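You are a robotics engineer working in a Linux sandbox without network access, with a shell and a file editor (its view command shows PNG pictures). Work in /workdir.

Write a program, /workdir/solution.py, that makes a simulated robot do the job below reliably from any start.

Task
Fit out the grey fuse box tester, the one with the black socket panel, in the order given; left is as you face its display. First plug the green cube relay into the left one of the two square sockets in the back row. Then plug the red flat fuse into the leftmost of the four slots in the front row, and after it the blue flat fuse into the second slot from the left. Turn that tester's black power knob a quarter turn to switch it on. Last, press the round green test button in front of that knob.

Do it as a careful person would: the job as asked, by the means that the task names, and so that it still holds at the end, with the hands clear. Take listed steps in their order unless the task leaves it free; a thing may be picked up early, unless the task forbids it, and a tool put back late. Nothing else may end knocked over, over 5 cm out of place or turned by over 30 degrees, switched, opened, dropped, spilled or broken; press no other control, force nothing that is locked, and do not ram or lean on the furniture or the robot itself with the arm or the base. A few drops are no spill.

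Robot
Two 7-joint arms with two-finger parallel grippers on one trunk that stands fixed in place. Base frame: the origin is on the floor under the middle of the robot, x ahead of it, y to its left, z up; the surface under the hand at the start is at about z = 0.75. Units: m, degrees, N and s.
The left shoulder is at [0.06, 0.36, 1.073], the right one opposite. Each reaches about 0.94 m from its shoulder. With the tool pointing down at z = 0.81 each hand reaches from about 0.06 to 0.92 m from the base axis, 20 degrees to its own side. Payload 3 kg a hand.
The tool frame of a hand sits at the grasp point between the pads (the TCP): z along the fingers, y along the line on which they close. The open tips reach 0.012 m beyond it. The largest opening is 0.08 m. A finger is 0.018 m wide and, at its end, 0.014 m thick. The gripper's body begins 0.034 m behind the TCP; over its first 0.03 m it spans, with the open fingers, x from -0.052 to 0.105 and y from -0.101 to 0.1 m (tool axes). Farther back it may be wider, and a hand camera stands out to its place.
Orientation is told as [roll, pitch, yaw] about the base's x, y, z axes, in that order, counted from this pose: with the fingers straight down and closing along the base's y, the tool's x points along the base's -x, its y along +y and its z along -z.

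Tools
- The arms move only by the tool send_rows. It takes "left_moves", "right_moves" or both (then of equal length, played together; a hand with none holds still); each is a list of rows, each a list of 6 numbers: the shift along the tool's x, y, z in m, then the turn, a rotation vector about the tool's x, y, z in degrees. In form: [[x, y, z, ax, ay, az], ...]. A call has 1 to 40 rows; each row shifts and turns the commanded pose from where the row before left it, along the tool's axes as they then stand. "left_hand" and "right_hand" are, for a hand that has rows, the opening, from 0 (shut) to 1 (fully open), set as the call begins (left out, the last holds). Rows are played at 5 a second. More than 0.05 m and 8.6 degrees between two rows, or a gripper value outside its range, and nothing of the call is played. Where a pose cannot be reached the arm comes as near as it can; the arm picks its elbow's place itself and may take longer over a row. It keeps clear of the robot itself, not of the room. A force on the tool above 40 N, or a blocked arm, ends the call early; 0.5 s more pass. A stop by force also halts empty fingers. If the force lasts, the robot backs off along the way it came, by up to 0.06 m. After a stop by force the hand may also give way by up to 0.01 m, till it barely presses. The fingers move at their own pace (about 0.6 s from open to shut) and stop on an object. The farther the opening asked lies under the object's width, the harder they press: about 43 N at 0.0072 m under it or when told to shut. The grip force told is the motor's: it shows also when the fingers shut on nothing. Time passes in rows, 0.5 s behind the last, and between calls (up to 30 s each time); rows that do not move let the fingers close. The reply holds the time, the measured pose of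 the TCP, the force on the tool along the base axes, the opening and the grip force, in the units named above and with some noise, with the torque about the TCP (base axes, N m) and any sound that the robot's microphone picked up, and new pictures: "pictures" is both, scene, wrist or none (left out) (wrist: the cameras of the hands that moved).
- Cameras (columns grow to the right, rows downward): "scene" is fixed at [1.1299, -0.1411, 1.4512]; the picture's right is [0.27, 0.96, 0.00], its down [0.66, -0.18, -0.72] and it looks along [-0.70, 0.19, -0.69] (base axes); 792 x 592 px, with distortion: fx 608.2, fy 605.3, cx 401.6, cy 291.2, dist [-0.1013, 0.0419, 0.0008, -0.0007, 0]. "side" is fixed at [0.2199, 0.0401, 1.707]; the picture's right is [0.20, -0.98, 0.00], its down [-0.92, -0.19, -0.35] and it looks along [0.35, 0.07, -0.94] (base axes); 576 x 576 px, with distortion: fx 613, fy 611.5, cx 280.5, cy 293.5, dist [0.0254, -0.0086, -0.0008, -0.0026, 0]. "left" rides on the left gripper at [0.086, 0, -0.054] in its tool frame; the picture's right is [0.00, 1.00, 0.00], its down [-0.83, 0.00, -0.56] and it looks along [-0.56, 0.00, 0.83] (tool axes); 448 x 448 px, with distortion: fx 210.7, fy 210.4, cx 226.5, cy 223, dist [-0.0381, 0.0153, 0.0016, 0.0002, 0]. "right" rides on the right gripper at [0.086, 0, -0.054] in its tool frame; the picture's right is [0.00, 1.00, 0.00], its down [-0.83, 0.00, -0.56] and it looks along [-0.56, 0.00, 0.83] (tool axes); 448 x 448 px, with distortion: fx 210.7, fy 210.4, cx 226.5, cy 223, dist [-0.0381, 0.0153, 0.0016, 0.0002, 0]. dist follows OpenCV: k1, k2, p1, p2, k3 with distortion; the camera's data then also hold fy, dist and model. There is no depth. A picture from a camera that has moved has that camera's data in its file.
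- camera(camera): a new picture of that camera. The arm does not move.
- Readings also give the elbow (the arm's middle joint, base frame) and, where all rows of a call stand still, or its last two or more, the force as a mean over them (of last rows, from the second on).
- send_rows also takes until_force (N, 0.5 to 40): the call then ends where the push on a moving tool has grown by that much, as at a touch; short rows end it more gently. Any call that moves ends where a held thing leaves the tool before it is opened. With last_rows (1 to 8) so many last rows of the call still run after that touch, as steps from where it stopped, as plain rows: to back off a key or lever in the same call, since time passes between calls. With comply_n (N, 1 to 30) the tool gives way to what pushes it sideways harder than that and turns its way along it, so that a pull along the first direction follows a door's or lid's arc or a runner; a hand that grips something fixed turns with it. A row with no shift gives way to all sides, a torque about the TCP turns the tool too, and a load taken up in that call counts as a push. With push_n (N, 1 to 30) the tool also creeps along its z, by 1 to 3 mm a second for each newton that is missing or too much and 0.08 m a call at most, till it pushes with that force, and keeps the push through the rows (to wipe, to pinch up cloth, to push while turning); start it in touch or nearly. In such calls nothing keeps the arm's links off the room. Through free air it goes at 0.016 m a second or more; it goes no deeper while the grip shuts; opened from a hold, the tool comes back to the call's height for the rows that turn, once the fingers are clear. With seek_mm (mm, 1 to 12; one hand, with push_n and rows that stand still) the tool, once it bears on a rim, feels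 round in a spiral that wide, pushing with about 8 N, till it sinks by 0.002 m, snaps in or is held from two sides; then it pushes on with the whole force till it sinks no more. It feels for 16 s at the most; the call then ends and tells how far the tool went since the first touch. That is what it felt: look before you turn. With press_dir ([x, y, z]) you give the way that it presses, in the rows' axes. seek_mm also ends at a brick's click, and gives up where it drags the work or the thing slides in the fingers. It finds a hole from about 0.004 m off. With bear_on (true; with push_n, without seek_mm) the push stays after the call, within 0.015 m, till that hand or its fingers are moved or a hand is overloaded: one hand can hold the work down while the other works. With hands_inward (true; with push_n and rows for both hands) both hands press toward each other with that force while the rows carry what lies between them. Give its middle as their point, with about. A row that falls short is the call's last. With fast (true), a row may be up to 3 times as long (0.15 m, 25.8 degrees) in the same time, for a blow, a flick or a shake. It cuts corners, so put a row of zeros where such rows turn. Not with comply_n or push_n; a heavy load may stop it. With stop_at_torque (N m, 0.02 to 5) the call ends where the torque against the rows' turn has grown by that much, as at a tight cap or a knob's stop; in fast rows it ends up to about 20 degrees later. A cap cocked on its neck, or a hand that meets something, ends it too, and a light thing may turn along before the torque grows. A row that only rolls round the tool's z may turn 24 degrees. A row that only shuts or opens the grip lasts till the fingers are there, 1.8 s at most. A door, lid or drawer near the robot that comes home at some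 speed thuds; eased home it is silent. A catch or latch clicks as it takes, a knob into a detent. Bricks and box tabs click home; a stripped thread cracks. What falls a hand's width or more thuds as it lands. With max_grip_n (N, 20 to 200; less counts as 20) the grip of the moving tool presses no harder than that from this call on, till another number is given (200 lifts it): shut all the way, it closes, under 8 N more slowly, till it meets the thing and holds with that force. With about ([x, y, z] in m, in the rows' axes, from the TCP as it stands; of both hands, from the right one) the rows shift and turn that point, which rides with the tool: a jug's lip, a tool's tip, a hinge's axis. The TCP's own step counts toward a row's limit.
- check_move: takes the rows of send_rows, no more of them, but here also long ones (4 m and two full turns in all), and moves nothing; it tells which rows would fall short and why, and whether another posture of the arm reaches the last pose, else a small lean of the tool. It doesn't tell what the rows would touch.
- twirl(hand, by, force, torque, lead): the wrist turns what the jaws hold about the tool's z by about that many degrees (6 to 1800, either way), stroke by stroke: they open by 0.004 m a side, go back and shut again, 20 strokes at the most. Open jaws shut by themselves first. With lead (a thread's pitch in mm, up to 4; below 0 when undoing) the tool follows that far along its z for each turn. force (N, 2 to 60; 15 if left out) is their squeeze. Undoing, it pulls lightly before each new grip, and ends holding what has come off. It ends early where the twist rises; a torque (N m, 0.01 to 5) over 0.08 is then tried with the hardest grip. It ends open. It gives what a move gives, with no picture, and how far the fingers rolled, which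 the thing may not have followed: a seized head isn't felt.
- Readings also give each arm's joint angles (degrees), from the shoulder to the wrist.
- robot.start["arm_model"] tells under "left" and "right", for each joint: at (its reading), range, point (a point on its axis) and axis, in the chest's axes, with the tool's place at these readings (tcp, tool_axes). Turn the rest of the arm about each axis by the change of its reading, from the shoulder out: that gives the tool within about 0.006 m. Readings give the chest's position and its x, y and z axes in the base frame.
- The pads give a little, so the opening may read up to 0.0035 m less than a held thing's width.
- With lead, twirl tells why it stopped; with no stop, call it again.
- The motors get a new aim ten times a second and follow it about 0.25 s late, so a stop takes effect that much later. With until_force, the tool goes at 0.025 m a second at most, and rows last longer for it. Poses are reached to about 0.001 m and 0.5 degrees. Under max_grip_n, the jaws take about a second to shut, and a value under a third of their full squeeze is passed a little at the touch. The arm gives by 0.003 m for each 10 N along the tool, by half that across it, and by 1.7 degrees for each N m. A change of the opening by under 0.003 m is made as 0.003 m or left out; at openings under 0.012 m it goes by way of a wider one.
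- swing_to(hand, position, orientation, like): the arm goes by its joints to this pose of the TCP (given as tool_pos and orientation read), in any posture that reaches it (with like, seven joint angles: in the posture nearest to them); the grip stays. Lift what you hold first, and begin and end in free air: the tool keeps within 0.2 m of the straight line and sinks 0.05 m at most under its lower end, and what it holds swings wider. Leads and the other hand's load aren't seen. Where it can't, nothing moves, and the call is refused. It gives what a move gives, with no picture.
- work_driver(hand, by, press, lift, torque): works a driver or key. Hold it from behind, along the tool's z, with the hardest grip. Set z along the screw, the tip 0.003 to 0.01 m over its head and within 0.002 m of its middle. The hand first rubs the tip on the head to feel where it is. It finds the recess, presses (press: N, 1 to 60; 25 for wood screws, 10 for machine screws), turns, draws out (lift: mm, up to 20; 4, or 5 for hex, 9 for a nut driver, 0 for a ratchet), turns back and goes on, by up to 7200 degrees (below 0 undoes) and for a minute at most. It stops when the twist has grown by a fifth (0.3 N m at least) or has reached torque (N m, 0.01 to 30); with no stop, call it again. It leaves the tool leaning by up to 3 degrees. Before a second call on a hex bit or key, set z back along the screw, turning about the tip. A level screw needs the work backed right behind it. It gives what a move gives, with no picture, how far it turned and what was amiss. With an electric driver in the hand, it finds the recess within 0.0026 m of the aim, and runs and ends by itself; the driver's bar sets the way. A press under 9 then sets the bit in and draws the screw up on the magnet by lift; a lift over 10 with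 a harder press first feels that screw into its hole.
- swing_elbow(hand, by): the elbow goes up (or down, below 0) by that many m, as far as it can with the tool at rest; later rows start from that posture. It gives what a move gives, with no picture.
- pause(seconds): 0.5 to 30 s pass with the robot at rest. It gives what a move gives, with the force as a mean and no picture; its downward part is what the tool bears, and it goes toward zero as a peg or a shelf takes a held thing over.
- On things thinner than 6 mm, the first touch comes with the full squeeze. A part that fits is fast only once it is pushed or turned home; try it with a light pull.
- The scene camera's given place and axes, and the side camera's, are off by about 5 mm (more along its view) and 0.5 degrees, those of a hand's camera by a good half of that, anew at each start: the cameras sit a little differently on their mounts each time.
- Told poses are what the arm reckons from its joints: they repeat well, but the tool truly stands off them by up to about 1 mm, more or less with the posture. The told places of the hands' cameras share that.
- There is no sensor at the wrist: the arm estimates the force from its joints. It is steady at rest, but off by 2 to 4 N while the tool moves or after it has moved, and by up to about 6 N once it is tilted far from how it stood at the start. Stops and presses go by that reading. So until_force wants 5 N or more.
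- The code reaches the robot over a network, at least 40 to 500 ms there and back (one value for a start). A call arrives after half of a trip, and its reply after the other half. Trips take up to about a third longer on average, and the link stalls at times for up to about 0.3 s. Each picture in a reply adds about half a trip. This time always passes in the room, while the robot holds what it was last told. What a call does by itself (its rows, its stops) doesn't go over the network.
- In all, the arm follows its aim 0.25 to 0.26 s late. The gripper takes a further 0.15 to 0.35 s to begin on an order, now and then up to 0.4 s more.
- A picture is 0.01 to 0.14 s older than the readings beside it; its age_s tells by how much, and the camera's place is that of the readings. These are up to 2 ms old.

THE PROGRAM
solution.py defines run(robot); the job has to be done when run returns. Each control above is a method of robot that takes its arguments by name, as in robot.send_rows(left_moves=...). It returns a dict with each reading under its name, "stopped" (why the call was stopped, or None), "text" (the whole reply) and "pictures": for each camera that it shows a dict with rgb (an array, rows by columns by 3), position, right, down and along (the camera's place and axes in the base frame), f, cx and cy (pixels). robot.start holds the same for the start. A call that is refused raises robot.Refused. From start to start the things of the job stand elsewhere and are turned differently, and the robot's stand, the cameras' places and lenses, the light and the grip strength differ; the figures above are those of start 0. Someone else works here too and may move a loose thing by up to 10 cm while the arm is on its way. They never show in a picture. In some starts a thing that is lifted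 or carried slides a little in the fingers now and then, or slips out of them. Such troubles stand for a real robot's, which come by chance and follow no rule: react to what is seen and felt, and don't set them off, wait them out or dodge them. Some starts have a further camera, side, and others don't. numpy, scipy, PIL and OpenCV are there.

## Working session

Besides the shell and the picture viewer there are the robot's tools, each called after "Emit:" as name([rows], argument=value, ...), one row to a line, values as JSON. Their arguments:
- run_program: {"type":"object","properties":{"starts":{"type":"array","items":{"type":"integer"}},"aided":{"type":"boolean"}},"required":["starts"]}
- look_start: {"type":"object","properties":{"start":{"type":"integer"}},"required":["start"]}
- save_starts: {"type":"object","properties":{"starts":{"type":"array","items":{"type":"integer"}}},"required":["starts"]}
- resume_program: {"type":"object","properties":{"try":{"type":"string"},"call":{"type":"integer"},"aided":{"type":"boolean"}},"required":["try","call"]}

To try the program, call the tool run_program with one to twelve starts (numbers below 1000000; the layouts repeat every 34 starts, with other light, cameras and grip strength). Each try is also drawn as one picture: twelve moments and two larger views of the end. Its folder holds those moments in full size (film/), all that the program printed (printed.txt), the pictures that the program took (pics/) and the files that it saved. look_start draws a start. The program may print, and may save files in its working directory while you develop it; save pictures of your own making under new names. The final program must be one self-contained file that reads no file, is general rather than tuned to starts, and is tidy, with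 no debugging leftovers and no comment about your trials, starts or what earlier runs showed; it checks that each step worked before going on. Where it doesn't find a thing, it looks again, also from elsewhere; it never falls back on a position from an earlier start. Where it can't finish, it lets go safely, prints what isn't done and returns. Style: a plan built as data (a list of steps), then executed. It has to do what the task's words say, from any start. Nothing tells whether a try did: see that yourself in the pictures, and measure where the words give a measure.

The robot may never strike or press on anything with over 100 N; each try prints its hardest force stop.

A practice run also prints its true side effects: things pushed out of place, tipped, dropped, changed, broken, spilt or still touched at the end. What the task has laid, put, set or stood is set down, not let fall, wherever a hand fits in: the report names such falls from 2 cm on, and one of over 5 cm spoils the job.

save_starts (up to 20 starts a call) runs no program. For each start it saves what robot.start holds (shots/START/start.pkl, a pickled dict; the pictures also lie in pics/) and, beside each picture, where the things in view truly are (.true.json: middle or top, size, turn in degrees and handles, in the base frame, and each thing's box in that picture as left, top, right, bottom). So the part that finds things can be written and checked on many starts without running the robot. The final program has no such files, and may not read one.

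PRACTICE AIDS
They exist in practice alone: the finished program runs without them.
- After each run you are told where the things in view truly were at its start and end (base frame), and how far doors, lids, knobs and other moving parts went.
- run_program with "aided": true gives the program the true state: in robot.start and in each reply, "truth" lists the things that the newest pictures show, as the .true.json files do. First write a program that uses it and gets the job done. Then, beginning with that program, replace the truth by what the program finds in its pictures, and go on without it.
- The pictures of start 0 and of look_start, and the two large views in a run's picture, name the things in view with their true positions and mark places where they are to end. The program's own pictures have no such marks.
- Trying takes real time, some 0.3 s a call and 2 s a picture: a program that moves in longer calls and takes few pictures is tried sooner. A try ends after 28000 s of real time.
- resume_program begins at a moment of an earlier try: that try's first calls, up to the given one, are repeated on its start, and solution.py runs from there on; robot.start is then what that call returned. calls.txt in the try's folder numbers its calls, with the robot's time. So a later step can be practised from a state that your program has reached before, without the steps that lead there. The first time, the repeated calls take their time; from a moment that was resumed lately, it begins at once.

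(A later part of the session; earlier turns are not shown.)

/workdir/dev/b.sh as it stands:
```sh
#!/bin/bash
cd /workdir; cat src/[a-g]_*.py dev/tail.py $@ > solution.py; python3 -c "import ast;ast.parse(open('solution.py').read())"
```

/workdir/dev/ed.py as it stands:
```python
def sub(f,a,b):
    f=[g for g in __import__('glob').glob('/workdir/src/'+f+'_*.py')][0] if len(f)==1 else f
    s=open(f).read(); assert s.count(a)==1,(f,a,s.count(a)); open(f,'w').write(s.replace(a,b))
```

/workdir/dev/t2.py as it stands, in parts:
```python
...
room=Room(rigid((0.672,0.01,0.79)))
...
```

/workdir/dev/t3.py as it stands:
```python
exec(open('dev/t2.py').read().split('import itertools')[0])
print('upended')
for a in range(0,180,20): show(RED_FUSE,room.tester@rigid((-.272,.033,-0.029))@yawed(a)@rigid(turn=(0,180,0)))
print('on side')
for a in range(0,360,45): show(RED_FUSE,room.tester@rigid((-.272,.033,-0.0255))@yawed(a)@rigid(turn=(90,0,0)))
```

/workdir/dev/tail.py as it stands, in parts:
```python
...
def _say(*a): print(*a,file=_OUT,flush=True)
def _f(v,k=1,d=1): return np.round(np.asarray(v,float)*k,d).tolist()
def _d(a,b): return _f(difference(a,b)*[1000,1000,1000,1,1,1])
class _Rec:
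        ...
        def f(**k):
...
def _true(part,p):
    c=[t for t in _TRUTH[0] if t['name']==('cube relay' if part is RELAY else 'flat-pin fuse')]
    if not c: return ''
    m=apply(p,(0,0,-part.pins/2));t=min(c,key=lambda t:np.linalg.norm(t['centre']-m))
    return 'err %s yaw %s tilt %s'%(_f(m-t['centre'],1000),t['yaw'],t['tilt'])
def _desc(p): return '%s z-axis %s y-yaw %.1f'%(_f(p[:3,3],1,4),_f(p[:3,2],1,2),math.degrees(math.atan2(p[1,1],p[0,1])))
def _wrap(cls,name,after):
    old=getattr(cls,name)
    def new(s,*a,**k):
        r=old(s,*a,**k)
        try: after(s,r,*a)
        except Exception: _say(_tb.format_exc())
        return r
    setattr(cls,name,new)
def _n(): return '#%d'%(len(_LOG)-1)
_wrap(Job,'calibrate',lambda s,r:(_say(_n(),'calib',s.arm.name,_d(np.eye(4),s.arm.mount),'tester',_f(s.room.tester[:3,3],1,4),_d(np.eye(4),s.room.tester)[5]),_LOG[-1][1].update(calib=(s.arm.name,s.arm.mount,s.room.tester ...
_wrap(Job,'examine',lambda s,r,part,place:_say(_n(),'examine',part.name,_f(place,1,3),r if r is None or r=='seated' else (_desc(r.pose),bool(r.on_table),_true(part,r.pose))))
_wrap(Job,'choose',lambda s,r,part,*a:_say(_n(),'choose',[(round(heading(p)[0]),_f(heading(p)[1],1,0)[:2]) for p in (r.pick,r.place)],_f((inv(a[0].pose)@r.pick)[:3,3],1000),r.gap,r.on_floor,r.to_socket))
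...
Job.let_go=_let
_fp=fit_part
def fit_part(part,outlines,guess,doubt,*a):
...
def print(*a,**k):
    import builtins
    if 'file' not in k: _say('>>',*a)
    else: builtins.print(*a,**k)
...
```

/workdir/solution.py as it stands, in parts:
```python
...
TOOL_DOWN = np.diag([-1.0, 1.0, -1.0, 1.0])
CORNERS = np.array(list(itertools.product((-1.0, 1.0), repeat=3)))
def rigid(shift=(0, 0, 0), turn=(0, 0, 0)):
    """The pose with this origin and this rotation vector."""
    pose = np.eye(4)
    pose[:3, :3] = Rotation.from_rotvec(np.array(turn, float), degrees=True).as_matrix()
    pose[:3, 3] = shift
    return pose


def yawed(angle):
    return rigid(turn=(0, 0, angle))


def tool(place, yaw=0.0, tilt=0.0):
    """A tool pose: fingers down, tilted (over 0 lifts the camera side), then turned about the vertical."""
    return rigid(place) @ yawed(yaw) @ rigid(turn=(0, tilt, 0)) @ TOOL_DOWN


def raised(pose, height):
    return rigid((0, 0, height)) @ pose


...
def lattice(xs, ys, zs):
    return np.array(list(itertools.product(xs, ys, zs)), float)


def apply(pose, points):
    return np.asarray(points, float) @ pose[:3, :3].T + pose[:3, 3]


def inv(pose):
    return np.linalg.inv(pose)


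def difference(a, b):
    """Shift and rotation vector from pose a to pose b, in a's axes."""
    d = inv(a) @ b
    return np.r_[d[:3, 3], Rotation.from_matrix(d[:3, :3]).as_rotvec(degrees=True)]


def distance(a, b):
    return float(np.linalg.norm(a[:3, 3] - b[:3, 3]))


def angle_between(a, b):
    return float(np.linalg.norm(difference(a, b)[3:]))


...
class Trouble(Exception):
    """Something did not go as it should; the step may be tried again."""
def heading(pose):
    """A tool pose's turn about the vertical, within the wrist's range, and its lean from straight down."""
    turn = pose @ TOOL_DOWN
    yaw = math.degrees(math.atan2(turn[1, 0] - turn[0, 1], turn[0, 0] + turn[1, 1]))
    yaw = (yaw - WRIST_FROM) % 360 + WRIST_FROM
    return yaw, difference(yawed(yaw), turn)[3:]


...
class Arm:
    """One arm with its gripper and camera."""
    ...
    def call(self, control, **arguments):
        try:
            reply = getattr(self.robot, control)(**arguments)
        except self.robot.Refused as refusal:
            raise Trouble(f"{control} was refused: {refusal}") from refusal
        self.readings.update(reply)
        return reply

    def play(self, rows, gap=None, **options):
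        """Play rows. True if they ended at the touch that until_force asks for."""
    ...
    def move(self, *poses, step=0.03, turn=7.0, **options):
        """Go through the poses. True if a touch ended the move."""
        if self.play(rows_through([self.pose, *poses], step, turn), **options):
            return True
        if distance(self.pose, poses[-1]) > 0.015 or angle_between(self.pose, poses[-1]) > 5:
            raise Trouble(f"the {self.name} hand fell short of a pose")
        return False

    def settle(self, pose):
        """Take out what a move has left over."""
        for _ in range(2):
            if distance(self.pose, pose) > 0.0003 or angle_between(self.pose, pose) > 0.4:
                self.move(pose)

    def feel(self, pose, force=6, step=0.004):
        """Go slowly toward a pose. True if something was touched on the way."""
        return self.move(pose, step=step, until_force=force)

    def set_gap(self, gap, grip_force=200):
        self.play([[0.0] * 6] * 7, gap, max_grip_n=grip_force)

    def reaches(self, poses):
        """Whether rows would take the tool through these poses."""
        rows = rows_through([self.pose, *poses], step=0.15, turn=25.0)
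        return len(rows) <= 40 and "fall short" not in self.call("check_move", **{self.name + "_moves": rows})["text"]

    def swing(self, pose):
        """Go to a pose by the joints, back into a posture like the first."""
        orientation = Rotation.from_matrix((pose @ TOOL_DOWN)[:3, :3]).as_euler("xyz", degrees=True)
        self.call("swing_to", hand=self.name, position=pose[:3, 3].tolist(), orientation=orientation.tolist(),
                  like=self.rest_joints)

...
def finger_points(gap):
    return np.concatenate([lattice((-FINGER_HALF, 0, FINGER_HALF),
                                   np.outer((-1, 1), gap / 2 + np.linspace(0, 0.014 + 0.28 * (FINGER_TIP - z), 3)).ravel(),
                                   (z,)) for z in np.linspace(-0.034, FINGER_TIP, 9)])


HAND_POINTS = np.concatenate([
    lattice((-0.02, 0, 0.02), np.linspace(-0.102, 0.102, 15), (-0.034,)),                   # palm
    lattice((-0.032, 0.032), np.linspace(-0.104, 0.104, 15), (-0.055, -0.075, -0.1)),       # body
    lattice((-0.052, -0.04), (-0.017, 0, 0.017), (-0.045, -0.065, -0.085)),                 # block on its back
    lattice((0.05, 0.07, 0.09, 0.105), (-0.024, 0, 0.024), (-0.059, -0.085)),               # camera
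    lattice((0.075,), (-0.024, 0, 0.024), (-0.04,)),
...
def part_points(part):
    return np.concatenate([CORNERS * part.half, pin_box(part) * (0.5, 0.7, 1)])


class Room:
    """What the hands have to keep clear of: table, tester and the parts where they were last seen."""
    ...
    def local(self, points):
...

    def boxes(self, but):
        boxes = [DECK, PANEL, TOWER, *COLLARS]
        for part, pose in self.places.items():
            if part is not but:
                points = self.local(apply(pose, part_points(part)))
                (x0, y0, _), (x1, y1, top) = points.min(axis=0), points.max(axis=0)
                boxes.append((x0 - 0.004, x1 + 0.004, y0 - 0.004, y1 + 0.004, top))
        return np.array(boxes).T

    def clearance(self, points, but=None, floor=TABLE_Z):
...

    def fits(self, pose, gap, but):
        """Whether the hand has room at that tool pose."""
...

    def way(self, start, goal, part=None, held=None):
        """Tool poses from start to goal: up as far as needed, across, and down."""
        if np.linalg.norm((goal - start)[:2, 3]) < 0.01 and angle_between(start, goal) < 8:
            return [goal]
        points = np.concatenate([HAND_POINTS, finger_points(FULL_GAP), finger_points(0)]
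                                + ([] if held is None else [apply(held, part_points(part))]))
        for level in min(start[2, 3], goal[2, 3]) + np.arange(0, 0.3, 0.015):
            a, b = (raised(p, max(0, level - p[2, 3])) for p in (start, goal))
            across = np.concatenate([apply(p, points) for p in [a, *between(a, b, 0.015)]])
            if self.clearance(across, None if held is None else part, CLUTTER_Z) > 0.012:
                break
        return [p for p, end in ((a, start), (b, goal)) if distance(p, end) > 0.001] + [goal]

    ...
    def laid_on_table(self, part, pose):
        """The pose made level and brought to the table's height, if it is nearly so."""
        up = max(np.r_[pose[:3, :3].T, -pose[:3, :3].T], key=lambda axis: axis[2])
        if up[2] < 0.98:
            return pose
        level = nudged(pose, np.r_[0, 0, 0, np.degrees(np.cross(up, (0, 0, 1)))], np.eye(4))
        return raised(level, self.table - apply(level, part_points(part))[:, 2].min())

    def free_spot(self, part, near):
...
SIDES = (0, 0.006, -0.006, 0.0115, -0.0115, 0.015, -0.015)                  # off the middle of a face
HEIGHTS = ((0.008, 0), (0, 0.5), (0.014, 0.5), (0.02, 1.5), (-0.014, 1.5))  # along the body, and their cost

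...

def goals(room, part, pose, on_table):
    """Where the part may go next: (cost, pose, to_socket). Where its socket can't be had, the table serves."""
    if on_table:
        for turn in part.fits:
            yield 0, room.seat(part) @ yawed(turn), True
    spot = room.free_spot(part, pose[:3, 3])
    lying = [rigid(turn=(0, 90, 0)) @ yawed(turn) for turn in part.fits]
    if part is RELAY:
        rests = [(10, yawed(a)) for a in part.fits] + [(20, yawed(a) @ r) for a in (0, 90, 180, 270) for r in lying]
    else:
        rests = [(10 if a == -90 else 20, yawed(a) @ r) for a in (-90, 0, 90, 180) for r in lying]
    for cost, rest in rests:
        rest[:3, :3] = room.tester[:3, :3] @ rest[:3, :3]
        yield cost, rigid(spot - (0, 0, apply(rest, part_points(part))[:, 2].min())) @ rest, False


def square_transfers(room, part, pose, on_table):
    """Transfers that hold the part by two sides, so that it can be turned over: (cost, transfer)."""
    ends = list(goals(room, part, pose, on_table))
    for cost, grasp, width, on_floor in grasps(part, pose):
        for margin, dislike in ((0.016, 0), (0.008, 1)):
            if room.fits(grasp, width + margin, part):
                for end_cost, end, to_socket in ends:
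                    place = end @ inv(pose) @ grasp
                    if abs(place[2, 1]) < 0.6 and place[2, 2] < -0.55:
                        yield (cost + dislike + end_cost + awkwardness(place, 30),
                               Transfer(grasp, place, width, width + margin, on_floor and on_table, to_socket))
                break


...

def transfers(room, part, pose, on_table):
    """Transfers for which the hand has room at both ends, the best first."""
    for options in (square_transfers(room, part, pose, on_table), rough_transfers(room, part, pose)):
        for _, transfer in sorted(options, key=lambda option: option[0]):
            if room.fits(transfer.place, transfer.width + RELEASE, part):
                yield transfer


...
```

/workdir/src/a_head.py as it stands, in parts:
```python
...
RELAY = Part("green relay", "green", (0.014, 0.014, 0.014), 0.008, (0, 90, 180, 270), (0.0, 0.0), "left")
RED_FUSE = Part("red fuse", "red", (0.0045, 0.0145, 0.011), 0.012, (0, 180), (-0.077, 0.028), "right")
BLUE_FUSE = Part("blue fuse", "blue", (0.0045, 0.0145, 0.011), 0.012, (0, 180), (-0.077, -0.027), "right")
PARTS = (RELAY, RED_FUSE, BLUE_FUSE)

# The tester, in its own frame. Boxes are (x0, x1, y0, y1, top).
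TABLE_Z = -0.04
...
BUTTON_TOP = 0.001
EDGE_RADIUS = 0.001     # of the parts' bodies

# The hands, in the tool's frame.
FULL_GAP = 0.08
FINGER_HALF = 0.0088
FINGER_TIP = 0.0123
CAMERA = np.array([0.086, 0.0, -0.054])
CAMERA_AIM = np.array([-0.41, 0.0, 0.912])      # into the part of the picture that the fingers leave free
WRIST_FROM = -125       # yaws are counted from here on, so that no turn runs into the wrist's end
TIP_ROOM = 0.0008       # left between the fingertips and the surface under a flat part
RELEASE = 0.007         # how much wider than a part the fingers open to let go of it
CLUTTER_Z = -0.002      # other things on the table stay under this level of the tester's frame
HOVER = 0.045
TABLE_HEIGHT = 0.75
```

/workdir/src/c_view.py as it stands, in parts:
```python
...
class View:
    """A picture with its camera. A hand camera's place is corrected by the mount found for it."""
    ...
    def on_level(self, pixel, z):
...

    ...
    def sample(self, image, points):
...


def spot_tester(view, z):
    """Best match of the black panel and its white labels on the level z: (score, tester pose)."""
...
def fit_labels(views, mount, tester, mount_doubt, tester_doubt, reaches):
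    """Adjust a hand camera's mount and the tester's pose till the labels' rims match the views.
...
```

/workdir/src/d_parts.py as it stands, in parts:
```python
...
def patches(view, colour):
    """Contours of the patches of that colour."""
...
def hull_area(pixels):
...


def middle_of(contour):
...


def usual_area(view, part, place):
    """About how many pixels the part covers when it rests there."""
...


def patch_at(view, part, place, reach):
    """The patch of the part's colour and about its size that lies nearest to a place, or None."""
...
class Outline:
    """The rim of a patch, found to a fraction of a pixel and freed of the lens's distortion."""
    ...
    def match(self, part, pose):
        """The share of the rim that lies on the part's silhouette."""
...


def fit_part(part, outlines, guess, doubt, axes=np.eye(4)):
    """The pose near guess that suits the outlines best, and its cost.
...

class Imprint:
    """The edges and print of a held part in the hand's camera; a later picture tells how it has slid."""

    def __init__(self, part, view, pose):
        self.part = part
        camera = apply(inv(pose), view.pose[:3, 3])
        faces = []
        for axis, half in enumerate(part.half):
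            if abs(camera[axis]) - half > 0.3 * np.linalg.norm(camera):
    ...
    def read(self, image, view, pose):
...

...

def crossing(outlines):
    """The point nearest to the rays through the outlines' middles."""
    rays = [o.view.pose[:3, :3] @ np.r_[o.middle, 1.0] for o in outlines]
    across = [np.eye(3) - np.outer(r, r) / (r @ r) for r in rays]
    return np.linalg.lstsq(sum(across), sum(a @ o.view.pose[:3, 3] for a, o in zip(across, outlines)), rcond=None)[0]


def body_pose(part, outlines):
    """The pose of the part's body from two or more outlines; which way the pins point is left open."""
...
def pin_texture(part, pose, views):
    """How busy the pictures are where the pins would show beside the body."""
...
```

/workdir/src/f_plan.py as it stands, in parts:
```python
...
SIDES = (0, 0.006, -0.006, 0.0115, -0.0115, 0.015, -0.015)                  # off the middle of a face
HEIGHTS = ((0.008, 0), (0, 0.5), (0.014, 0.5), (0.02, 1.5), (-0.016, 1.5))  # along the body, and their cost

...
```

View /workdir/m.png

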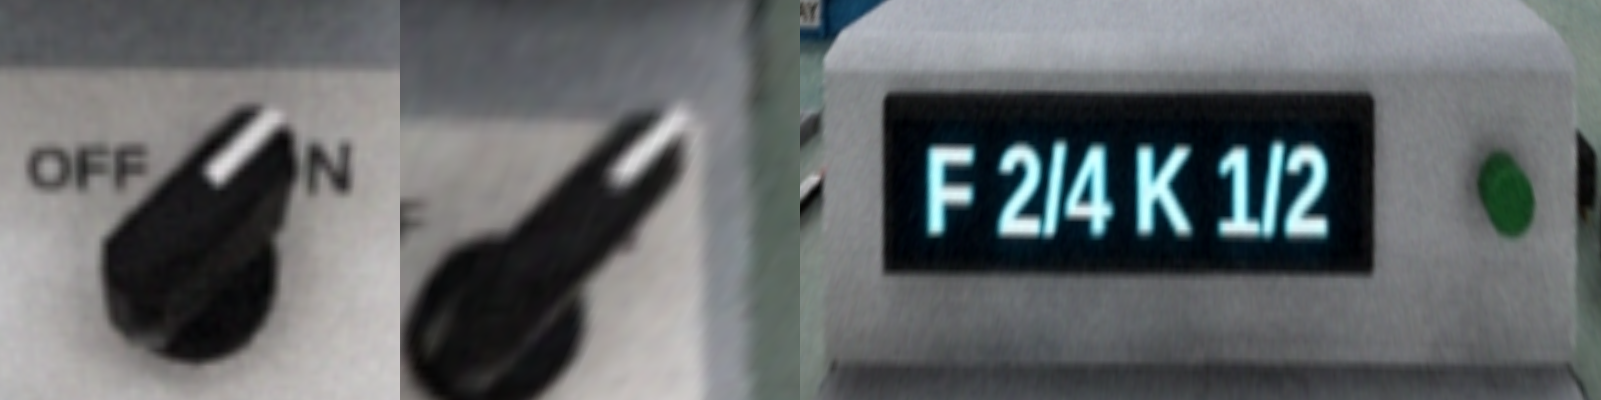

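```bash
cd /workdir; cp -r src src_v1; python3 - <<'E'
import sys,re; sys.path.insert(0,'dev')
from ed import sub
s=open('src/a_head.py').read()
a=s.index('# The tester, in its own frame.')
s=s[:a]+'''EDGE_RADIUS = 0.001     # of the parts' bodies
TABLE_HEIGHT = 0.75     # roughly, in the base frame

# The tester and what stands round it, in the tester's frame. Boxes are (x0, x1, y0, y1, top).
TABLE_Z = -0.04
DECK = (-0.141, 0.141, -0.271, 0.071, -0.01)
PANEL = (-0.114, 0.028, -0.173, 0.06, 0.0)
TOWER = (0.07, 0.141, -0.271, 0.071, 0.09)
COLLAR_Z = 0.014
COLLARS = ([(-0.088, -0.066, 0.007 - 0.055 * i, 0.049 - 0.055 * i, COLLAR_Z) for i in range(4)]
           + [(-0.0205, 0.0205, y - 0.0205, y + 0.0205, COLLAR_Z) for y in (0.0, -0.1)])
LABELS = [(-0.098, 0.028 - 0.055 * i) for i in range(4)] + [(-0.0305, 0.0), (-0.0305, -0.1)]
LABEL_HALF = (0.0058, 0.0183)
LABEL_Z = 0.0005
KNOB = (0.018, -0.225, 0.016)       # middle of its top
KNOB_ON = -45                       # where its pointer then stands; off is a quarter turn to the left
KNOB_GRIPS = (-22, 38)              # the yaws at which the tower leaves the hand room at the knob
BUTTON = (-0.077, -0.225, 0.001)    # middle of its top
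DISPLAY = (0.075, -0.165, 0.03, 0.025, 0.062)       # x, y0, y1, z0, z1
NEIGHBOURS = [(-0.15, 0.2, 0.42, 1.0, 0.02), (0.03, 0.2, 0.42, 1.0, 0.12),      # other machines and bins
              (-0.5, 0.2, -1.0, -0.58, 0.15), (0.24, 0.6, -1.0, 1.0, 0.06)]
WORK_AREA = (-0.55, 0.2, -0.33, 0.42)               # the parts are looked for here, not among the spares
CLUTTER_Z = -0.002                  # loose things on the table stay under this level

# The hands, in the tool's frame.
FULL_GAP = 0.08
FINGER_HALF = 0.0088
FINGER_TIP = 0.0123
CAMERA = np.array([0.086, 0.0, -0.054])
CAMERA_AIM = np.array([-0.41, 0.0, 0.912])      # into the part of the picture that the fingers leave free
WRIST_FROM = -125       # yaws are counted from here on, so that no turn runs into the wrist's end
TIP_ROOM = 0.0008       # left between the fingertips and the surface under a flat part
RELEASE = 0.007         # how much wider than a part the fingers open to let go of it
HOVER = 0.045           # height over a grasp from which the hand goes straight down
'''
s=s.replace('PARTS = (RELAY, RED_FUSE, BLUE_FUSE)\n\n','PARTS = (RELAY, RED_FUSE, BLUE_FUSE)\n')
open('src/a_head.py','w').write(s)

s=open('src/d_parts.py').read()
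a,b=s.index('class Imprint:'),s.index('def crossing(')
open('src/d_parts.py','w').write(s[:a]+s[b:])

s=open('src/c_view.py').read()
s+='''

def pointer_in(view, tester):
    """The direction of the white line on the black knob, in the tester's frame."""
    line = lattice(np.linspace(0.005, 0.013, 9), (0,), (0,))

    def contrast(yaw):
        frame = tester @ rigid(KNOB) @ yawed(yaw)
        strips = apply(frame, [line + (0, aside, 0) for aside in (0, 0.0033, -0.0033)])
        middle, *flanks = view.sample(view.grey, strips).mean(axis=1)
        return middle - max(flanks)

    return max(range(KNOB_ON - 15, KNOB_ON + 106, 2), key=contrast)


def display_in(view, tester):
    """Which spots of the display are lit."""
    x, y0, y1, z0, z1 = DISPLAY
    spots = lattice((x,), np.arange(y0, y1, 0.001), np.arange(z0, z1, 0.001))
    brightness = view.sample(view.grey, apply(tester, spots)[None])[0]
    return brightness > np.median(brightness) + 80
'''
open('src/c_view.py','w').write(s)

sub('f',"boxes = [DECK, PANEL, TOWER, *COLLARS]","boxes = [DECK, PANEL, TOWER, *COLLARS, *NEIGHBOURS]")
sub('f','''def goals(room, part, pose, on_table):
    """Where the part may go next: (cost, pose, to_socket). Where its socket can't be had, the table serves."""
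    if on_table:''','''def goals(room, part, pose, sure):
    """Where the part may go next: (cost, pose, to_socket). Where its socket can't be had, the table serves."""
    if sure:''')
sub('f','''        rests = [(10 if a == -90 else 20, yawed(a) @ r) for a in (-90, 0, 90, 180) for r in lying]
''','''        aslant = [rigid(turn=(0, 120, 0)) @ yawed(turn) for turn in part.fits]      # from there it sinks flat
        rests = [(cost + (0 if a == -90 else 10), yawed(a) @ r) for a in (-90, 0, 90, 180)
                 for cost, kind in ((10, lying), (13, aslant)) for r in kind]
''')
sub('f','def square_transfers(room, part, pose, on_table):','def square_transfers(room, part, pose, sure):')
sub('f','ends = list(goals(room, part, pose, on_table))','ends = list(goals(room, part, pose, sure))')
sub('f','on_floor and on_table, to_socket','on_floor, to_socket')
sub('f','def transfers(room, part, pose, on_table):\n    """Transfers for which the hand has room at both ends, the best first."""','def transfers(room, part, pose, sure):\n    """Transfers for which the hand has room at both ends, the best first. sure: the pins were made out."""')
sub('f','square_transfers(room, part, pose, on_table), rough','square_transfers(room, part, pose, sure), rough')
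sub('f',"(-0.016, 1.5))","(-0.014, 1.5))")
sub('f','''        return raised(level, self.table - apply(level, part_points(part))[:, 2].min())
''','''        drop = self.table - apply(level, part_points(part))[:, 2].min()
        return raised(level, drop) if abs(drop) < 0.004 else pose
''')
E
cat > src/g_job.py <<'E'


# ---------------------------------------------------------------- the job

LOOKS = [(yaw, tilt) for tilt in (-5, 12, -22) for yaw in (-45, 45, 0, -80, 80)]
# Offsets (ahead of the hand, across it) at which a part is offered to its socket. A slide away from
# the hand's camera hardly shows in the picture, so it is felt for.
PROBES = [(0, 0), (-0.0025, 0), (-0.005, 0), (0.0025, 0), (0, 0.002), (0, -0.002), (-0.0075, 0)]
ATTEMPTS = 12


@dataclass
class Found:
    """A part as a close look showed it."""
    pose: np.ndarray
    outlines: list
    sure: bool = True       # it could be told which way the pins point
    seated: bool = False


@dataclass
class Load:
    """A part in the fingers."""
    part: Part
    held: np.ndarray        # its pose in the tool's frame
    transfer: Transfer


def other_hand(name):
    return "left" if name == "right" else "right"


class Job:
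    def __init__(self, robot):
        self.robot = robot
        readings = dict(robot.start)
        self.arms = {name: Arm(robot, name, readings) for name in ("left", "right")}
        self.arm = None         # the arm at work; the other one is parked
        self.hands = {part: part.hand for part in PARTS}
        self.room = None
        self.views = [View(p) for p in robot.start["pictures"].values()]    # recent ones, the newest last
        self.looks = list(LOOKS)
        self.load = None
        self.blocked = []       # tool poses at which a grasp met something
        self.display = None     # its lit spots before the test

    # ---- getting about

    def park(self, arm):
        if self.room:
            arm.move(raised(arm.pose, max(0.0, self.room.table + 0.2 - arm.pose[2, 3])))
        home = tool((0.45, 0.47 if arm.name == "left" else -0.47, 1.1))
        try:
            arm.move(home, step=0.045, gap=FULL_GAP)
        except Trouble:
            arm.swing(home)

    def use(self, name):
        """Put that arm to work."""
        arm = self.arms[name]
        if arm is not self.arm:
            self.park(self.arms[other_hand(name)])
            self.arm = arm
        if arm.mount is None and self.room:
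            self.calibrate()
        return arm

    def travel(self, goal, **options):
        self.arm.move(*self.room.way(self.arm.pose, goal, self.load), **options)

    def look(self):
        self.arm.wait()
        self.views = self.views[-9:] + [self.arm.look()]
        return self.views[-1]

    def go_look(self, place, looks, span):
        """Look at a place from the first of the (yaw, tilt) pairs that the arm has room and reach for."""
        ahead = heading(self.room.tester @ TOOL_DOWN)[0]
        for yaw, tilt in looks:
            pose = tool(place, ahead + yaw, tilt) @ rigid(-CAMERA - span * CAMERA_AIM)
            if (self.room.clearance(apply(pose, np.r_[HAND_POINTS, finger_points(FULL_GAP)])) > 0.02
                    and self.arm.reaches(self.room.way(self.arm.pose, pose))):
                self.travel(pose, gap=FULL_GAP, step=0.04)
                return self.look()
        return None

    def survey(self, name):
        """New pictures of the table: from high up on that hand's side, and from the fixed cameras."""
        arm, side = self.use(name), 1 if name == "left" else -1
        self.views = []
        self.park(arm)
        for x, y, tilt in ((0.42, 0.12, 30), (0.42, 0.38, 30), (0.62, 0.3, 10), (0.62, 0.0, 10)):
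            pose = tool((x, side * y, 1.04), 0, tilt)
            if arm.reaches([pose]):
                arm.move(pose, step=0.045)
                self.look()
        self.park(arm)
        for camera in self.robot.start["pictures"]:
            if camera not in self.arms:
                self.views.append(View(arm.call("camera", camera=camera)["pictures"][camera]))

    # ---- the tester

    def find_tester(self):
        for hand in (None, "left", "right"):
            if hand:
                self.survey(hand)
            spots = [spot_tester(view, TABLE_HEIGHT - TABLE_Z) for view in self.views]
            score, pose = max(spots, key=lambda spot: spot[0], default=(0, None))
            if score > 0.65:
                self.room = Room(pose)
                return
        raise Trouble("the tester is not to be seen")

    def calibrate(self):
        """Find how the working hand's camera sits and where exactly the tester stands, from its labels."""
        side = 1 if self.arm.name == "left" else -1
        aim = apply(self.room.tester, (-0.075, -0.055 + 0.02 * side, 0))
        views = [self.go_look(aim, [(yaw * side, tilt - d) for d in (0, 10, 20)], span)
                 for yaw, tilt, span in ((-65, 5, 0.19), (0, -20, 0.17), (0, 24, 0.19), (65, 5, 0.19))]
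        views = [view for view in views if view]
        if len(views) < 3:
            raise Trouble(f"the {self.arm.name} hand can't get to look at the tester")
        score, rough = spot_tester(views[1], self.room.tester[2, 3])
        mount, tester, share = fit_labels(views, np.eye(4), rough if score > 0.7 else self.room.tester,
                                          (0.003, 0.4), (0.01, 2.0), (8, 6, 4, 3, 2))
        if share < 0.45:
            raise Trouble("the tester's labels are not where they should be")
        self.arm.mount, self.room.tester = mount, tester

    def tester_in(self, view):
        """The tester's pose as the arm reckons it in the posture of that view."""
        _, tester, share = fit_labels([view], self.arm.mount, self.room.tester, (1e-6, 1e-4), (0.0005, 0.1), (3, 2))
        return tester if share > 0.15 else self.room.tester

    # ---- finding parts

    def sightings(self, part):
        """Places where recent pictures show something of the part's colour and size, the likeliest first."""
        found = []
        for age, view in enumerate(reversed(self.views)):
            for contour in patches(view, part.colour):
                place = view.on_level(middle_of(contour), self.room.table + 0.015)
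                if self.room.within(DECK, place):
                    place = view.on_level(middle_of(contour), self.room.tester[2, 3] + 0.012)
                size = cv2.contourArea(contour) / max(usual_area(view, part, place), 1)
                if self.room.within(WORK_AREA, place) and 0.25 < size < 2:
                    solid = cv2.contourArea(contour) / hull_area(contour)
                    far = np.linalg.norm(place - self.room.places[part][:3, 3]) if part in self.room.places else 0
                    found.append((abs(math.log(size / 0.9)) + 2 * (1 - solid) + 0.03 * age + far, place))
        return [place for _, place in sorted(found, key=lambda f: f[0])]

    def observe(self, part, place):
        """Outlines of the part from two sides, if it is at or near that place."""
        def hidden(look):
            ray = tool((0, 0, 0), *look)[:3, :3] @ CAMERA_AIM
            return self.room.clearance(place - (0, 0, 0.008) - np.outer(np.arange(0.03, 0.15, 0.005), ray), part) < 0

        looks, outlines = sorted(self.looks, key=hidden), []
        while len(outlines) < 2:
            view = self.go_look(place, looks, 0.17)
            patch = view and patch_at(view, part, place, 0.04 if outlines else 0.13)
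            if view is None or (patch is None and not outlines):
                return []
            if patch is not None:
                outlines.append(Outline(view, patch, part.colour))
                place = view.on_level(middle_of(patch), place[2])
            yaw = heading(inv(self.room.tester) @ self.arm.pose)[0]
            looks = [look for look in looks if abs(look[0] - yaw) > 40]
        return outlines

    def is_seated(self, part, outlines):
        """Whether the outlines show the part standing in its socket, all the way down."""
        top = part.pins + 2 * part.half[2]
        shown = replace(part, half=(*part.half[:2], (top - COLLAR_Z) / 2))
        seat = self.room.tester @ rigid((*part.socket, (top + COLLAR_Z) / 2))
        pose, _ = fit_part(shown, outlines, seat, (0.003, 0.003, 0.003, 6, 8, 4))
        off = abs(difference(seat, pose) - (0, 0, -0.001, 0, 0, 0))
        return min(o.match(shown, pose) for o in outlines) > 0.5 and (off < (0.006, 0.004, 0.003, 10, 18, 10)).all()

    def with_pins(self, part, pose, outlines):
        """The body's pose turned so that the pins lie along -z, and whether that is sure."""
        body = apply(pose, CORNERS * part.half)
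        under = body[:, 2].min() - self.room.table
        in_the_open = under < 0.004 and self.room.clearance(body, part, floor=-1.0) > 0.03
        flips = [(0, 0, 0), (180, 0, 0)] + [(90, 0, 0), (-90, 0, 0), (0, 90, 0), (0, -90, 0)] * (part is RELAY)
        turns = sorted((pose @ rigid(turn=flip) for flip in flips), key=lambda t: t[2, 2])
        upended, upright = turns[0], turns[-1]
        if upright[2, 2] > 0.95 and abs(under - part.pins) < 0.003:
            return upright, part is RELAY
        level = [(pin_texture(part, t, [o.view for o in outlines]), t) for t in turns if abs(t[2, 2]) < 0.7]
        if not level:
            return upended, in_the_open
        (busy, best), (calm, _) = sorted(level, key=lambda t: -t[0])[:2]
        if part is RELAY and busy < 1.5 * calm:
            return upended, in_the_open
        return best, in_the_open

    def examine(self, part, place):
        """Look closely at a place. Gives the part as found there, or None."""
        hand = self.hands[part]
        shoulder = (0.06, 0.36 if hand == "left" else -0.36)
        self.use(hand if np.linalg.norm(place[:2] - shoulder) < 0.83 else other_hand(hand))
        outlines = self.observe(part, place)
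        if not outlines:
            return None
        if self.is_seated(part, outlines):
            return Found(self.room.seat(part), outlines, seated=True)
        pose = body_pose(part, outlines)
        if (np.mean([o.match(part, pose) for o in outlines]) < 0.55
                or apply(pose, CORNERS * part.half)[:, 2].min() < self.room.table - 0.004):
            return None
        pose, sure = self.with_pins(part, pose, outlines)
        return Found(self.room.laid_on_table(part, pose), outlines, sure)

    def locate(self, part):
        """Find the part: where it last was, where pictures show it, and then by looking round."""
        last = [self.room.places[part][:3, 3]] if part in self.room.places else []
        for hand in (None, self.hands[part], other_hand(self.hands[part])):
            if hand:
                self.survey(hand)
            tried = []
            while len(tried) < 4:
                fresh = [place for place in (self.sightings(part) + last if hand else last + self.sightings(part))
                         if all(np.linalg.norm((place - t)[:2]) > 0.025 for t in tried)]
                if not fresh:
                    break
                tried.append(fresh[0])
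                found = self.examine(part, fresh[0])
                if found:
                    self.room.places[part] = found.pose
                    return found
            self.looks = self.looks[2:] + self.looks[:2]
        raise Trouble(f"the {part.name} is not to be seen")

    def note_others(self, part):
        """Keep track of where the parts lie that are still to come."""
        for other in PARTS[PARTS.index(part) + 1:]:
            for place in self.sightings(other)[:1]:
                self.room.places[other] = rigid(place - (0, 0, 0.01), (90, 0, 0)) @ yawed(90)

    # ---- handling parts

    def choose(self, part, found):
        """The best transfer that the working arm can reach."""
        hopeless = []
        for transfer in transfers(self.room, part, found.pose, found.sure):
            if any(distance(transfer.pick, b) < 0.02 and angle_between(transfer.pick, b) < 25 for b in self.blocked):
                continue
            if any(angle_between(transfer.pick, h.pick) < 15 and angle_between(transfer.place, h.place) < 15
                   and transfer.to_socket == h.to_socket for h in hopeless):
                continue
            load = Load(part, inv(transfer.pick) @ found.pose, transfer)
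            there = self.room.way(self.arm.pose, raised(transfer.pick, HOVER))
            onward = self.room.way(transfer.pick, raised(transfer.place, HOVER), load)
            if self.arm.reaches([*there, transfer.pick, *onward, transfer.place]):
                return transfer
            hopeless.append(transfer)
            if len(hopeless) > 25:
                break
        self.hands[part] = other_hand(self.arm.name)
        self.blocked = []
        raise Trouble(f"the {self.arm.name} hand has no way to take the {part.name}")

    def pick(self, part, found, transfer):
        """Go over the part, make sure that it is still there, go down and shut the fingers on it."""
        arm, held = self.arm, inv(transfer.pick) @ found.pose
        self.travel(raised(transfer.pick, HOVER), gap=transfer.gap)
        arm.settle(raised(transfer.pick, HOVER))
        view = self.look()
        patch = patch_at(view, part, found.pose[:3, 3], 0.015)
        if patch is None:
            raise Trouble(f"the {part.name} is no longer where it was")
        outline = Outline(view, patch, part.colour)
        seen, _ = fit_part(part, found.outlines + [outline] * 2, found.pose, (0.002, 0.002, 0.0001, 0.1, 0.1, 2))
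        if outline.match(part, seen) < 0.4 or distance(seen, found.pose) > 0.005 or angle_between(seen, found.pose) > 8:
            raise Trouble(f"the {part.name} doesn't lie as it seemed to")
        grasp = seen @ inv(held)
        arm.settle(raised(grasp, HOVER))
        touched = arm.feel(raised(grasp, -0.004 if transfer.on_floor else 0), step=0.004)
        short = arm.pose[2, 3] - grasp[2, 3]
        if touched and short > 0.003:
            self.blocked.append(grasp)
            raise Trouble(f"the hand met something on its way down to the {part.name}")
        if touched and transfer.on_floor:
            seen = raised(seen, short + TIP_ROOM)
            arm.move(raised(arm.pose, TIP_ROOM))
        arm.set_gap(0)
        if arm.gap < 0.005 or (transfer.square and abs(arm.gap - transfer.width) > 0.004):
            arm.set_gap(transfer.gap)
            raise Trouble(f"the fingers did not close on the {part.name}")
        held[[0, 2], 3] = (inv(arm.pose) @ seen)[[0, 2], 3]     # along y the fingers have centred it
        self.load = Load(part, held, transfer)

    def held_in(self, view):
        """The held part's pose in the tool's frame, allowing for how far the view shows it to have sunk."""
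        part, pose = self.load.part, self.arm.pose
        expected = pose @ self.load.held
        patch = patch_at(view, part, expected[:3, 3], 0.025)
        if patch is None or abs(self.arm.gap - self.load.transfer.width) > 0.004:
            raise Trouble(f"the {part.name} is no longer held as it was")
        seen, _ = fit_part(part, [Outline(view, patch, part.colour)], expected,
                           (0.004, 0.001, 0.004, 0.01, 0.01, 0.01), pose)
        shift, ray = (seen - expected)[:3, 3], (expected - view.pose)[:3, 3]
        weight = ray * (1, 1, 0.05)     # the picture leaves the place along its ray open; things slide downward
        return inv(pose) @ rigid(shift - ray * (shift @ weight) / (ray @ weight)) @ expected

    def let_go(self):
        self.room.places[self.load.part] = self.arm.pose @ self.load.held
        self.arm.set_gap(max(self.arm.gap, self.load.transfer.width) + RELEASE)
        self.load = None
        self.arm.move(raised(self.arm.pose, HOVER), step=0.01)

    def set_down(self, place):
        """Lower the held part at that tool pose till it rests, and let go."""
        self.travel(raised(place, 0.025))
        self.arm.feel(raised(place, -0.012), step=0.003)
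        self.let_go()

    def offer(self, target):
        """Lower the held part gently toward that tool pose. Gives how far short of it the tool stopped."""
        self.arm.settle(raised(target, COLLAR_Z + 0.005))
        self.arm.feel(raised(target, -0.005), step=0.002)
        return self.arm.pose[2, 3] - target[2, 3]

    def insert(self):
        """Carry the held part over its socket and lower it in; where it meets the rim, try a little aside."""
        arm, part, place = self.arm, self.load.part, self.load.transfer.place
        turn = 90 * round(heading(inv(self.room.tester) @ place @ self.load.held @ TOOL_DOWN)[0] / 90)
        seat = inv(self.room.tester) @ self.room.seat(part) @ yawed(turn)
        across = yawed(heading(place)[0])[:3, :3]
        for offset in PROBES:
            self.travel(raised(place, COLLAR_Z + 0.016))
            view = self.look()
            target = rigid(across @ (*offset, 0)) @ self.tester_in(view) @ seat @ inv(self.held_in(view))
            if not self.room.fits(raised(target, 0.003), arm.gap, part):
                raise Trouble(f"the {part.name} has slid too far in the fingers")
            short = self.offer(target)
            if short < part.pins / 2:
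                break
            arm.move(raised(target, COLLAR_Z + 0.016))
        else:
            raise Trouble(f"the {part.name} doesn't go into its socket")
        if short > 0.0012:      # the pins are in, but the body may have caught on the rim
            asides = [target @ rigid((0, y, 0)) for y in (0.0012, -0.0012)]
            stops = [(short - 0.0005, target)] + [(self.offer(aside), aside) for aside in asides]
            self.offer(min(stops, key=lambda stop: stop[0])[1])
        self.let_go()

    def plug_in(self, part):
        """Bring the part into its socket, by way of the table where it lies badly, till it is seen seated."""
        for _ in range(4):
            found = self.locate(part)
            if found.seated:
                return
            self.note_others(part)
            transfer = self.choose(part, found)
            self.pick(part, found, transfer)
            self.views = []
            if transfer.to_socket:
                self.insert()
            else:
                self.set_down(transfer.place)
        raise Trouble(f"the {part.name} is still not in its socket")

    def recover(self):
        """After a trouble: put down what is held, or note where it fell, and get the hand clear."""
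        if self.load and self.arm.gap > 0.004:
            transfer = self.load.transfer
            self.set_down(transfer.pick if transfer.to_socket else transfer.place)
        elif self.load:
            fallen = self.arm.pose @ self.load.held
            fallen[2, 3] = self.room.tester[2, 3] + (0.01 if self.room.within(DECK, fallen[:3, 3]) else -0.03)
            self.room.places[self.load.part], self.load = fallen, None
        if self.arm and self.room:
            self.arm.move(raised(self.arm.pose, max(0.0, self.room.table + 0.13 - self.arm.pose[2, 3])))

    # ---- the controls

    def read_pointer(self):
        view = self.go_look(apply(self.room.tester, KNOB), [(0, 10), (0, -5), (0, -20)], 0.15)
        if view is None:
            raise Trouble("the hand can't get to look at the knob")
        return pointer_in(view, self.room.tester)

    def read_display(self):
        view = self.go_look(apply(self.room.tester, (0.02, -0.07, 0.03)), [(0, -20), (0, -35)], 0.2)
        if view is None:
            raise Trouble("the hand can't get to look at the display")
        return display_in(view, self.room.tester)

    def knob_grip(self, yaw, back=0.0, side=0.0):
        """The tool pose astride the knob's bar. The hand leans away from the display tower."""
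        return self.room.tester @ rigid(KNOB) @ yawed(yaw) @ tool((-0.003 - back, side, 0.002), 0, -25)

    def turn_knob(self, first):
        """Turn the knob clockwise as far as the tower lets the hand go, then push its tail on to the stop."""
        arm, last, gap = self.arm, KNOB_GRIPS[0], 0.024
        above = raised(self.knob_grip(first, back=0.008), 0.035)
        self.travel(above, gap=gap)
        arm.settle(above)
        if arm.feel(self.knob_grip(first)) and distance(arm.pose, self.knob_grip(first)) > 0.003:
            raise Trouble("the fingers don't get down beside the knob")
        arm.settle(self.knob_grip(first))
        try:
            arm.set_gap(0, grip_force=20)
            if not 0.006 < arm.gap < 0.016:
                raise Trouble("the fingers did not close on the knob")
            arm.move(*(self.knob_grip(yaw) for yaw in np.linspace(first, last, 16)[1:]))
        finally:
            arm.set_gap(gap)
        behind = self.knob_grip(last, back=0.02, side=0.003)
        arm.move(self.knob_grip(last, back=0.02), step=0.005)
        arm.settle(behind)
        arm.feel(self.knob_grip(last, back=0.02, side=0.017), force=10, step=0.0007)
        arm.move(behind, raised(behind, 0.05), step=0.01)

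    def switch_on(self):
        self.use("right")
        pointer = self.read_pointer()
        if pointer > KNOB_ON + 8:
            self.turn_knob(np.clip(pointer, *KNOB_GRIPS))
            if self.read_pointer() > KNOB_ON + 8:
                raise Trouble("the knob has not gone all the way round")
        self.display = self.read_display()
        if self.display.mean() < 0.03:
            raise Trouble("the display stays dark")

    def press_test(self):
        """Press the button with the shut fingertips. The display then shows what is plugged in."""
        arm = self.use("right")
        touch = self.room.tester @ raised(tool(BUTTON), FINGER_TIP)
        self.travel(raised(touch, 0.02), gap=0)
        arm.settle(raised(touch, 0.006))
        arm.feel(raised(touch, -0.008), step=0.001)
        for force in (18, 30):
            arm.wait(4, push_n=force)
            if touch[2, 3] - arm.pose[2, 3] > 0.004:
                break
        arm.move(raised(touch, 0.05), step=0.01)
        if np.sum(self.read_display() != self.display) < 0.08 * self.display.sum():
            raise Trouble("the display has not answered the test button")

    def withdraw(self):
        self.recover()
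        for arm in self.arms.values():
            self.park(arm)


PLAN = [
    ("find the tester", Job.find_tester, ()),
    ("plug in the green relay", Job.plug_in, (RELAY,)),
    ("plug in the red fuse", Job.plug_in, (RED_FUSE,)),
    ("plug in the blue fuse", Job.plug_in, (BLUE_FUSE,)),
    ("turn the power knob", Job.switch_on, ()),
    ("press the test button", Job.press_test, ()),
]


def carry_out(job, title, step, arguments):
    """Do one step, trying again after a trouble. True if it worked."""
    for attempt in range(ATTEMPTS):
        try:
            if attempt:
                job.recover()
            step(job, *arguments)
            print("done:", title)
            return True
        except Trouble as trouble:
            print(f"{title}: {trouble}")
    return False


def run(robot):
    job = Job(robot)
    for number, step in enumerate(PLAN):
        if not carry_out(job, *step):
            print("not done:", "; ".join(title for title, _, _ in PLAN[number:]))
            break
    carry_out(job, "take the hands away", Job.withdraw, ())
E
python3 - <<'E'
import sys; sys.path.insert(0,'dev')
from ed import sub
sub('e','''    def set_gap(self, gap, grip_force=200):
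        self.play([[0.0] * 6] * 7, gap, max_grip_n=grip_force)
''','''    def wait(self, rows=1, **options):
        self.play([[0.0] * 6] * rows, **options)

    def set_gap(self, gap, grip_force=200):
        self.wait(7, gap=min(gap, FULL_GAP), max_grip_n=grip_force)
''')
sub('f','''    def way(self, start, goal, part=None, held=None):''','''    def way(self, start, goal, load=None):''')
sub('f','''+ ([] if held is None else [apply(held, part_points(part))]))''','''+ ([apply(load.held, part_points(load.part))] if load else []))''')
sub('f','''self.clearance(across, None if held is None else part, CLUTTER_Z)''','''self.clearance(across, load and load.part, CLUTTER_Z)''')
sub('f','''    def boxes(self, but):''','''    def within(self, box, point):
        x, y, _ = self.local(point)
        return box[0] < x < box[1] and box[2] < y < box[3]

    def boxes(self, but):''')
s=open('dev/tail.py').read()
a,b=s.index("_wrap(Job,'examine'"),s.index("_fp=fit_part")
s=s[:a]+'''_wrap(Job,'examine',lambda s,r,part,place:_say(_n(),'examine',part.name,_f(place,1,3),r if r is None else 'seated' if r.seated else (_desc(r.pose),bool(r.sure),_true(part,r.pose))))
_wrap(Job,'choose',lambda s,r,part,*a:_say(_n(),'choose',[(round(heading(p)[0]),_f(heading(p)[1],1,0)[:2]) for p in (r.pick,r.place)],_f((inv(a[0].pose)@r.pick)[:3,3],1000),_f(r.gap,1000),r.on_floor,r.to_socket,'square' if r.square else 'rough'))
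_wrap(Job,'pick',lambda s,r,part,*a:_say(_n(),'picked gap',s.arm.gap,'held',_f(s.load.held[:3,3],1000),_true(part,s.arm.pose@s.load.held)))
_wrap(Job,'held_in',lambda s,r,v:_say(_n(),'load slid',_d(s.load.held,r)[:3],'now',_true(s.load.part,s.arm.pose@r)))
_wrap(Job,'offer',lambda s,r,v:_say(_n(),'offer short',_f(r,1000)))
_wrap(Job,'read_pointer',lambda s,r:_say(_n(),'pointer',r))
_wrap(Job,'read_display',lambda s,r:_say(_n(),'display lit',_f(r.mean(),1,3),None if s.display is None else _f(np.sum(r!=s.display)/s.display.sum(),1,3)))
_wrap(Job,'tester_in',lambda s,r,v:_say(_n(),'tester_in',_d(s.room.tester,r)))
_lg=Job.let_go
def _let(s):
    p=s.arm.pose@s.load.held;_say(_n(),'let go: vs seat',_f(p[:3,3]-s.room.seat(s.load.part)[:3,3],1000),_true(s.load.part,p));_lg(s)
Job.let_go=_let
'''+s[b:]
open('dev/tail.py','w').write(s)
E
python3 dev/t3.py | cut -c1-170| sed -n '1,12p;21,36p'; dev/b.sh; python3 -m pyflakes solution.py 2>&1 | head
```

```text
green relay ([(-54, [0.0, 0.0]), (0, [0.0, 0.0])], array([15.,  0.,  8.]), 0.044, False, True, array([0.657, 0.01 , 0.82 ])) 1.2
green relay ([(-76, [0.0, 0.0]), (0, [0.0, 0.0])], array([ 0., -0.,  8.]), 0.044, False, True, array([0.672, 0.01 , 0.82 ])) 1.2
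green relay ([(-24, [0.0, 0.0]), (0, [0.0, 0.0])], array([-0., -6.,  8.]), 0.036000000000000004, False, True, array([0.666, 0.01 , 0.82 ])) 1.3
green relay ([(45, [0.0, 0.0]), (0, [0.0, 0.0])], array([-0.,  0.,  8.]), 0.044, False, True, array([0.672, 0.01 , 0.82 ])) 2.0
green relay ([(-45, [-0.0, -10.0]), (0, [-0.0, -10.0])], array([ 0., 15., 20.]), 0.036000000000000004, False, True, array([0.657, 0.01 , 0.832])) 1.1
green relay ([(-45, [0.0, -20.0]), (0, [-0.0, -20.0])], array([ 0. , 11.5,  8. ]), 0.044, False, True, array([0.661, 0.01 , 0.82 ])) 1.2
green relay ([(0, [0.0, 50.0]), (0, [0.0, -40.0])], array([-11.5,   0. ,   8. ]), 0.044, False, True, array([0.661, 0.01 , 0.82 ])) 0.7
green relay ([(90, [0.0, 50.0]), (0, [0.0, -40.0])], array([-1.4,  0. , 14. ]), 0.044, np.True_, True, array([0.671, 0.01 , 0.826])) 0.8
green relay ([(180, [0.0, 50.0]), (0, [0.0, -40.0])], array([-1.4,  0. , 14. ]), 0.044, np.True_, True, array([0.671, 0.01 , 0.826])) 0.8
green relay ([(90, [0.0, 0.0]), (0, [0.0, -0.0])], array([0., 0., 8.]), 0.044, False, False, array([0.394, 0.1  , 0.764])) 0.7
green relay ([(90, [-0.0, 50.0]), (0, [-0.0, -40.0])], array([ 0. , 11.5, -1.4]), 0.044, np.True_, False, array([0.401, 0.1  , 0.776])) 1.2
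red fuse ([(-90, [0.0, 50.0]), (0, [0.0, -40.0])], array([-10.9,   0. ,   8. ]), 0.045, np.True_, True, array([0.584, 0.038, 0.821])) 0.4
red fuse ([(-90, [0.0, 50.0]), (0, [0.0, -40.0])], array([-10.9,   0. ,   8. ]), 0.045, np.True_, True, array([0.584, 0.038, 0.821])) 0.4
red fuse ([(10, [0.0, 0.0]), (0, [0.0, 0.0])], array([-9.3, -1. , -5.8]), np.float64(0.043134416537862284), False, False, array([ 0.402, -0.014,  0.764])) 0.6
red fuse ([(10, [0.0, 0.0]), (0, [0.0, 0.0])], array([-9.3, -1. , -5.8]), np.float64(0.04313441653786226), False, False, array([0.402, 0.016, 0.764])) 0.6
red fuse ([(10, [0.0, 0.0]), (0, [0.0, 0.0])], array([-9.3, -1. , -5.8]), np.float64(0.04313441653786226), False, False, array([0.402, 0.016, 0.764])) 0.6
upended
red fuse ([(0, [0.0, 50.0]), (-90, [0.0, -10.0])], array([-6. ,  0. , -4.4]), 0.045, np.True_, False, array([0.402, 0.041, 0.767])) 1.0
red fuse ([(20, [-0.0, 50.0]), (-90, [-0.0, -10.0])], array([-6. , -0. , -4.4]), 0.045, np.True_, False, array([0.402, 0.041, 0.767])) 1.0
red fuse ([(40, [-0.0, 50.0]), (-90, [-0.0, -10.0])], array([-6. ,  0. , -4.4]), 0.045, np.True_, False, array([0.402, 0.041, 0.767])) 1.1
red fuse ([(60, [-0.0, 50.0]), (-90, [0.0, -10.0])], array([-6. ,  0. , -4.4]), 0.045, np.True_, False, array([0.402, 0.041, 0.767])) 1.0
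red fuse ([(80, [0.0, 50.0]), (-90, [0.0, -10.0])], array([-6. ,  0. , -4.4]), 0.045, np.True_, False, array([0.402, 0.041, 0.767])) 1.1
red fuse ([(100, [-0.0, 50.0]), (-90, [-0.0, -10.0])], array([-6. , -0. , -4.4]), 0.045, np.True_, False, array([0.402, 0.041, 0.767])) 1.1
red fuse ([(-60, [0.0, 50.0]), (-90, [-0.0, -10.0])], array([ 6. , -0. , -4.4]), 0.045, np.True_, False, array([0.402, 0.041, 0.767])) 1.1
red fuse ([(-40, [-0.0, 50.0]), (-90, [-0.0, -10.0])], array([ 6. ,  0. , -4.4]), 0.045, np.True_, False, array([0.402, 0.041, 0.767])) 1.1
red fuse ([(-20, [0.0, 50.0]), (-90, [-0.0, -10.0])], array([ 6. ,  0. , -4.4]), 0.045, np.True_, False, array([0.402, 0.041, 0.767])) 1.0
on side
red fuse ([(-90, [-0.0, 50.0]), (-90, [0.0, -40.0])], array([0. , 0.9, 8. ]), 0.025, np.True_, True, array([0.595, 0.039, 0.821])) 0.5
python3.13: No module named pyflakes
```

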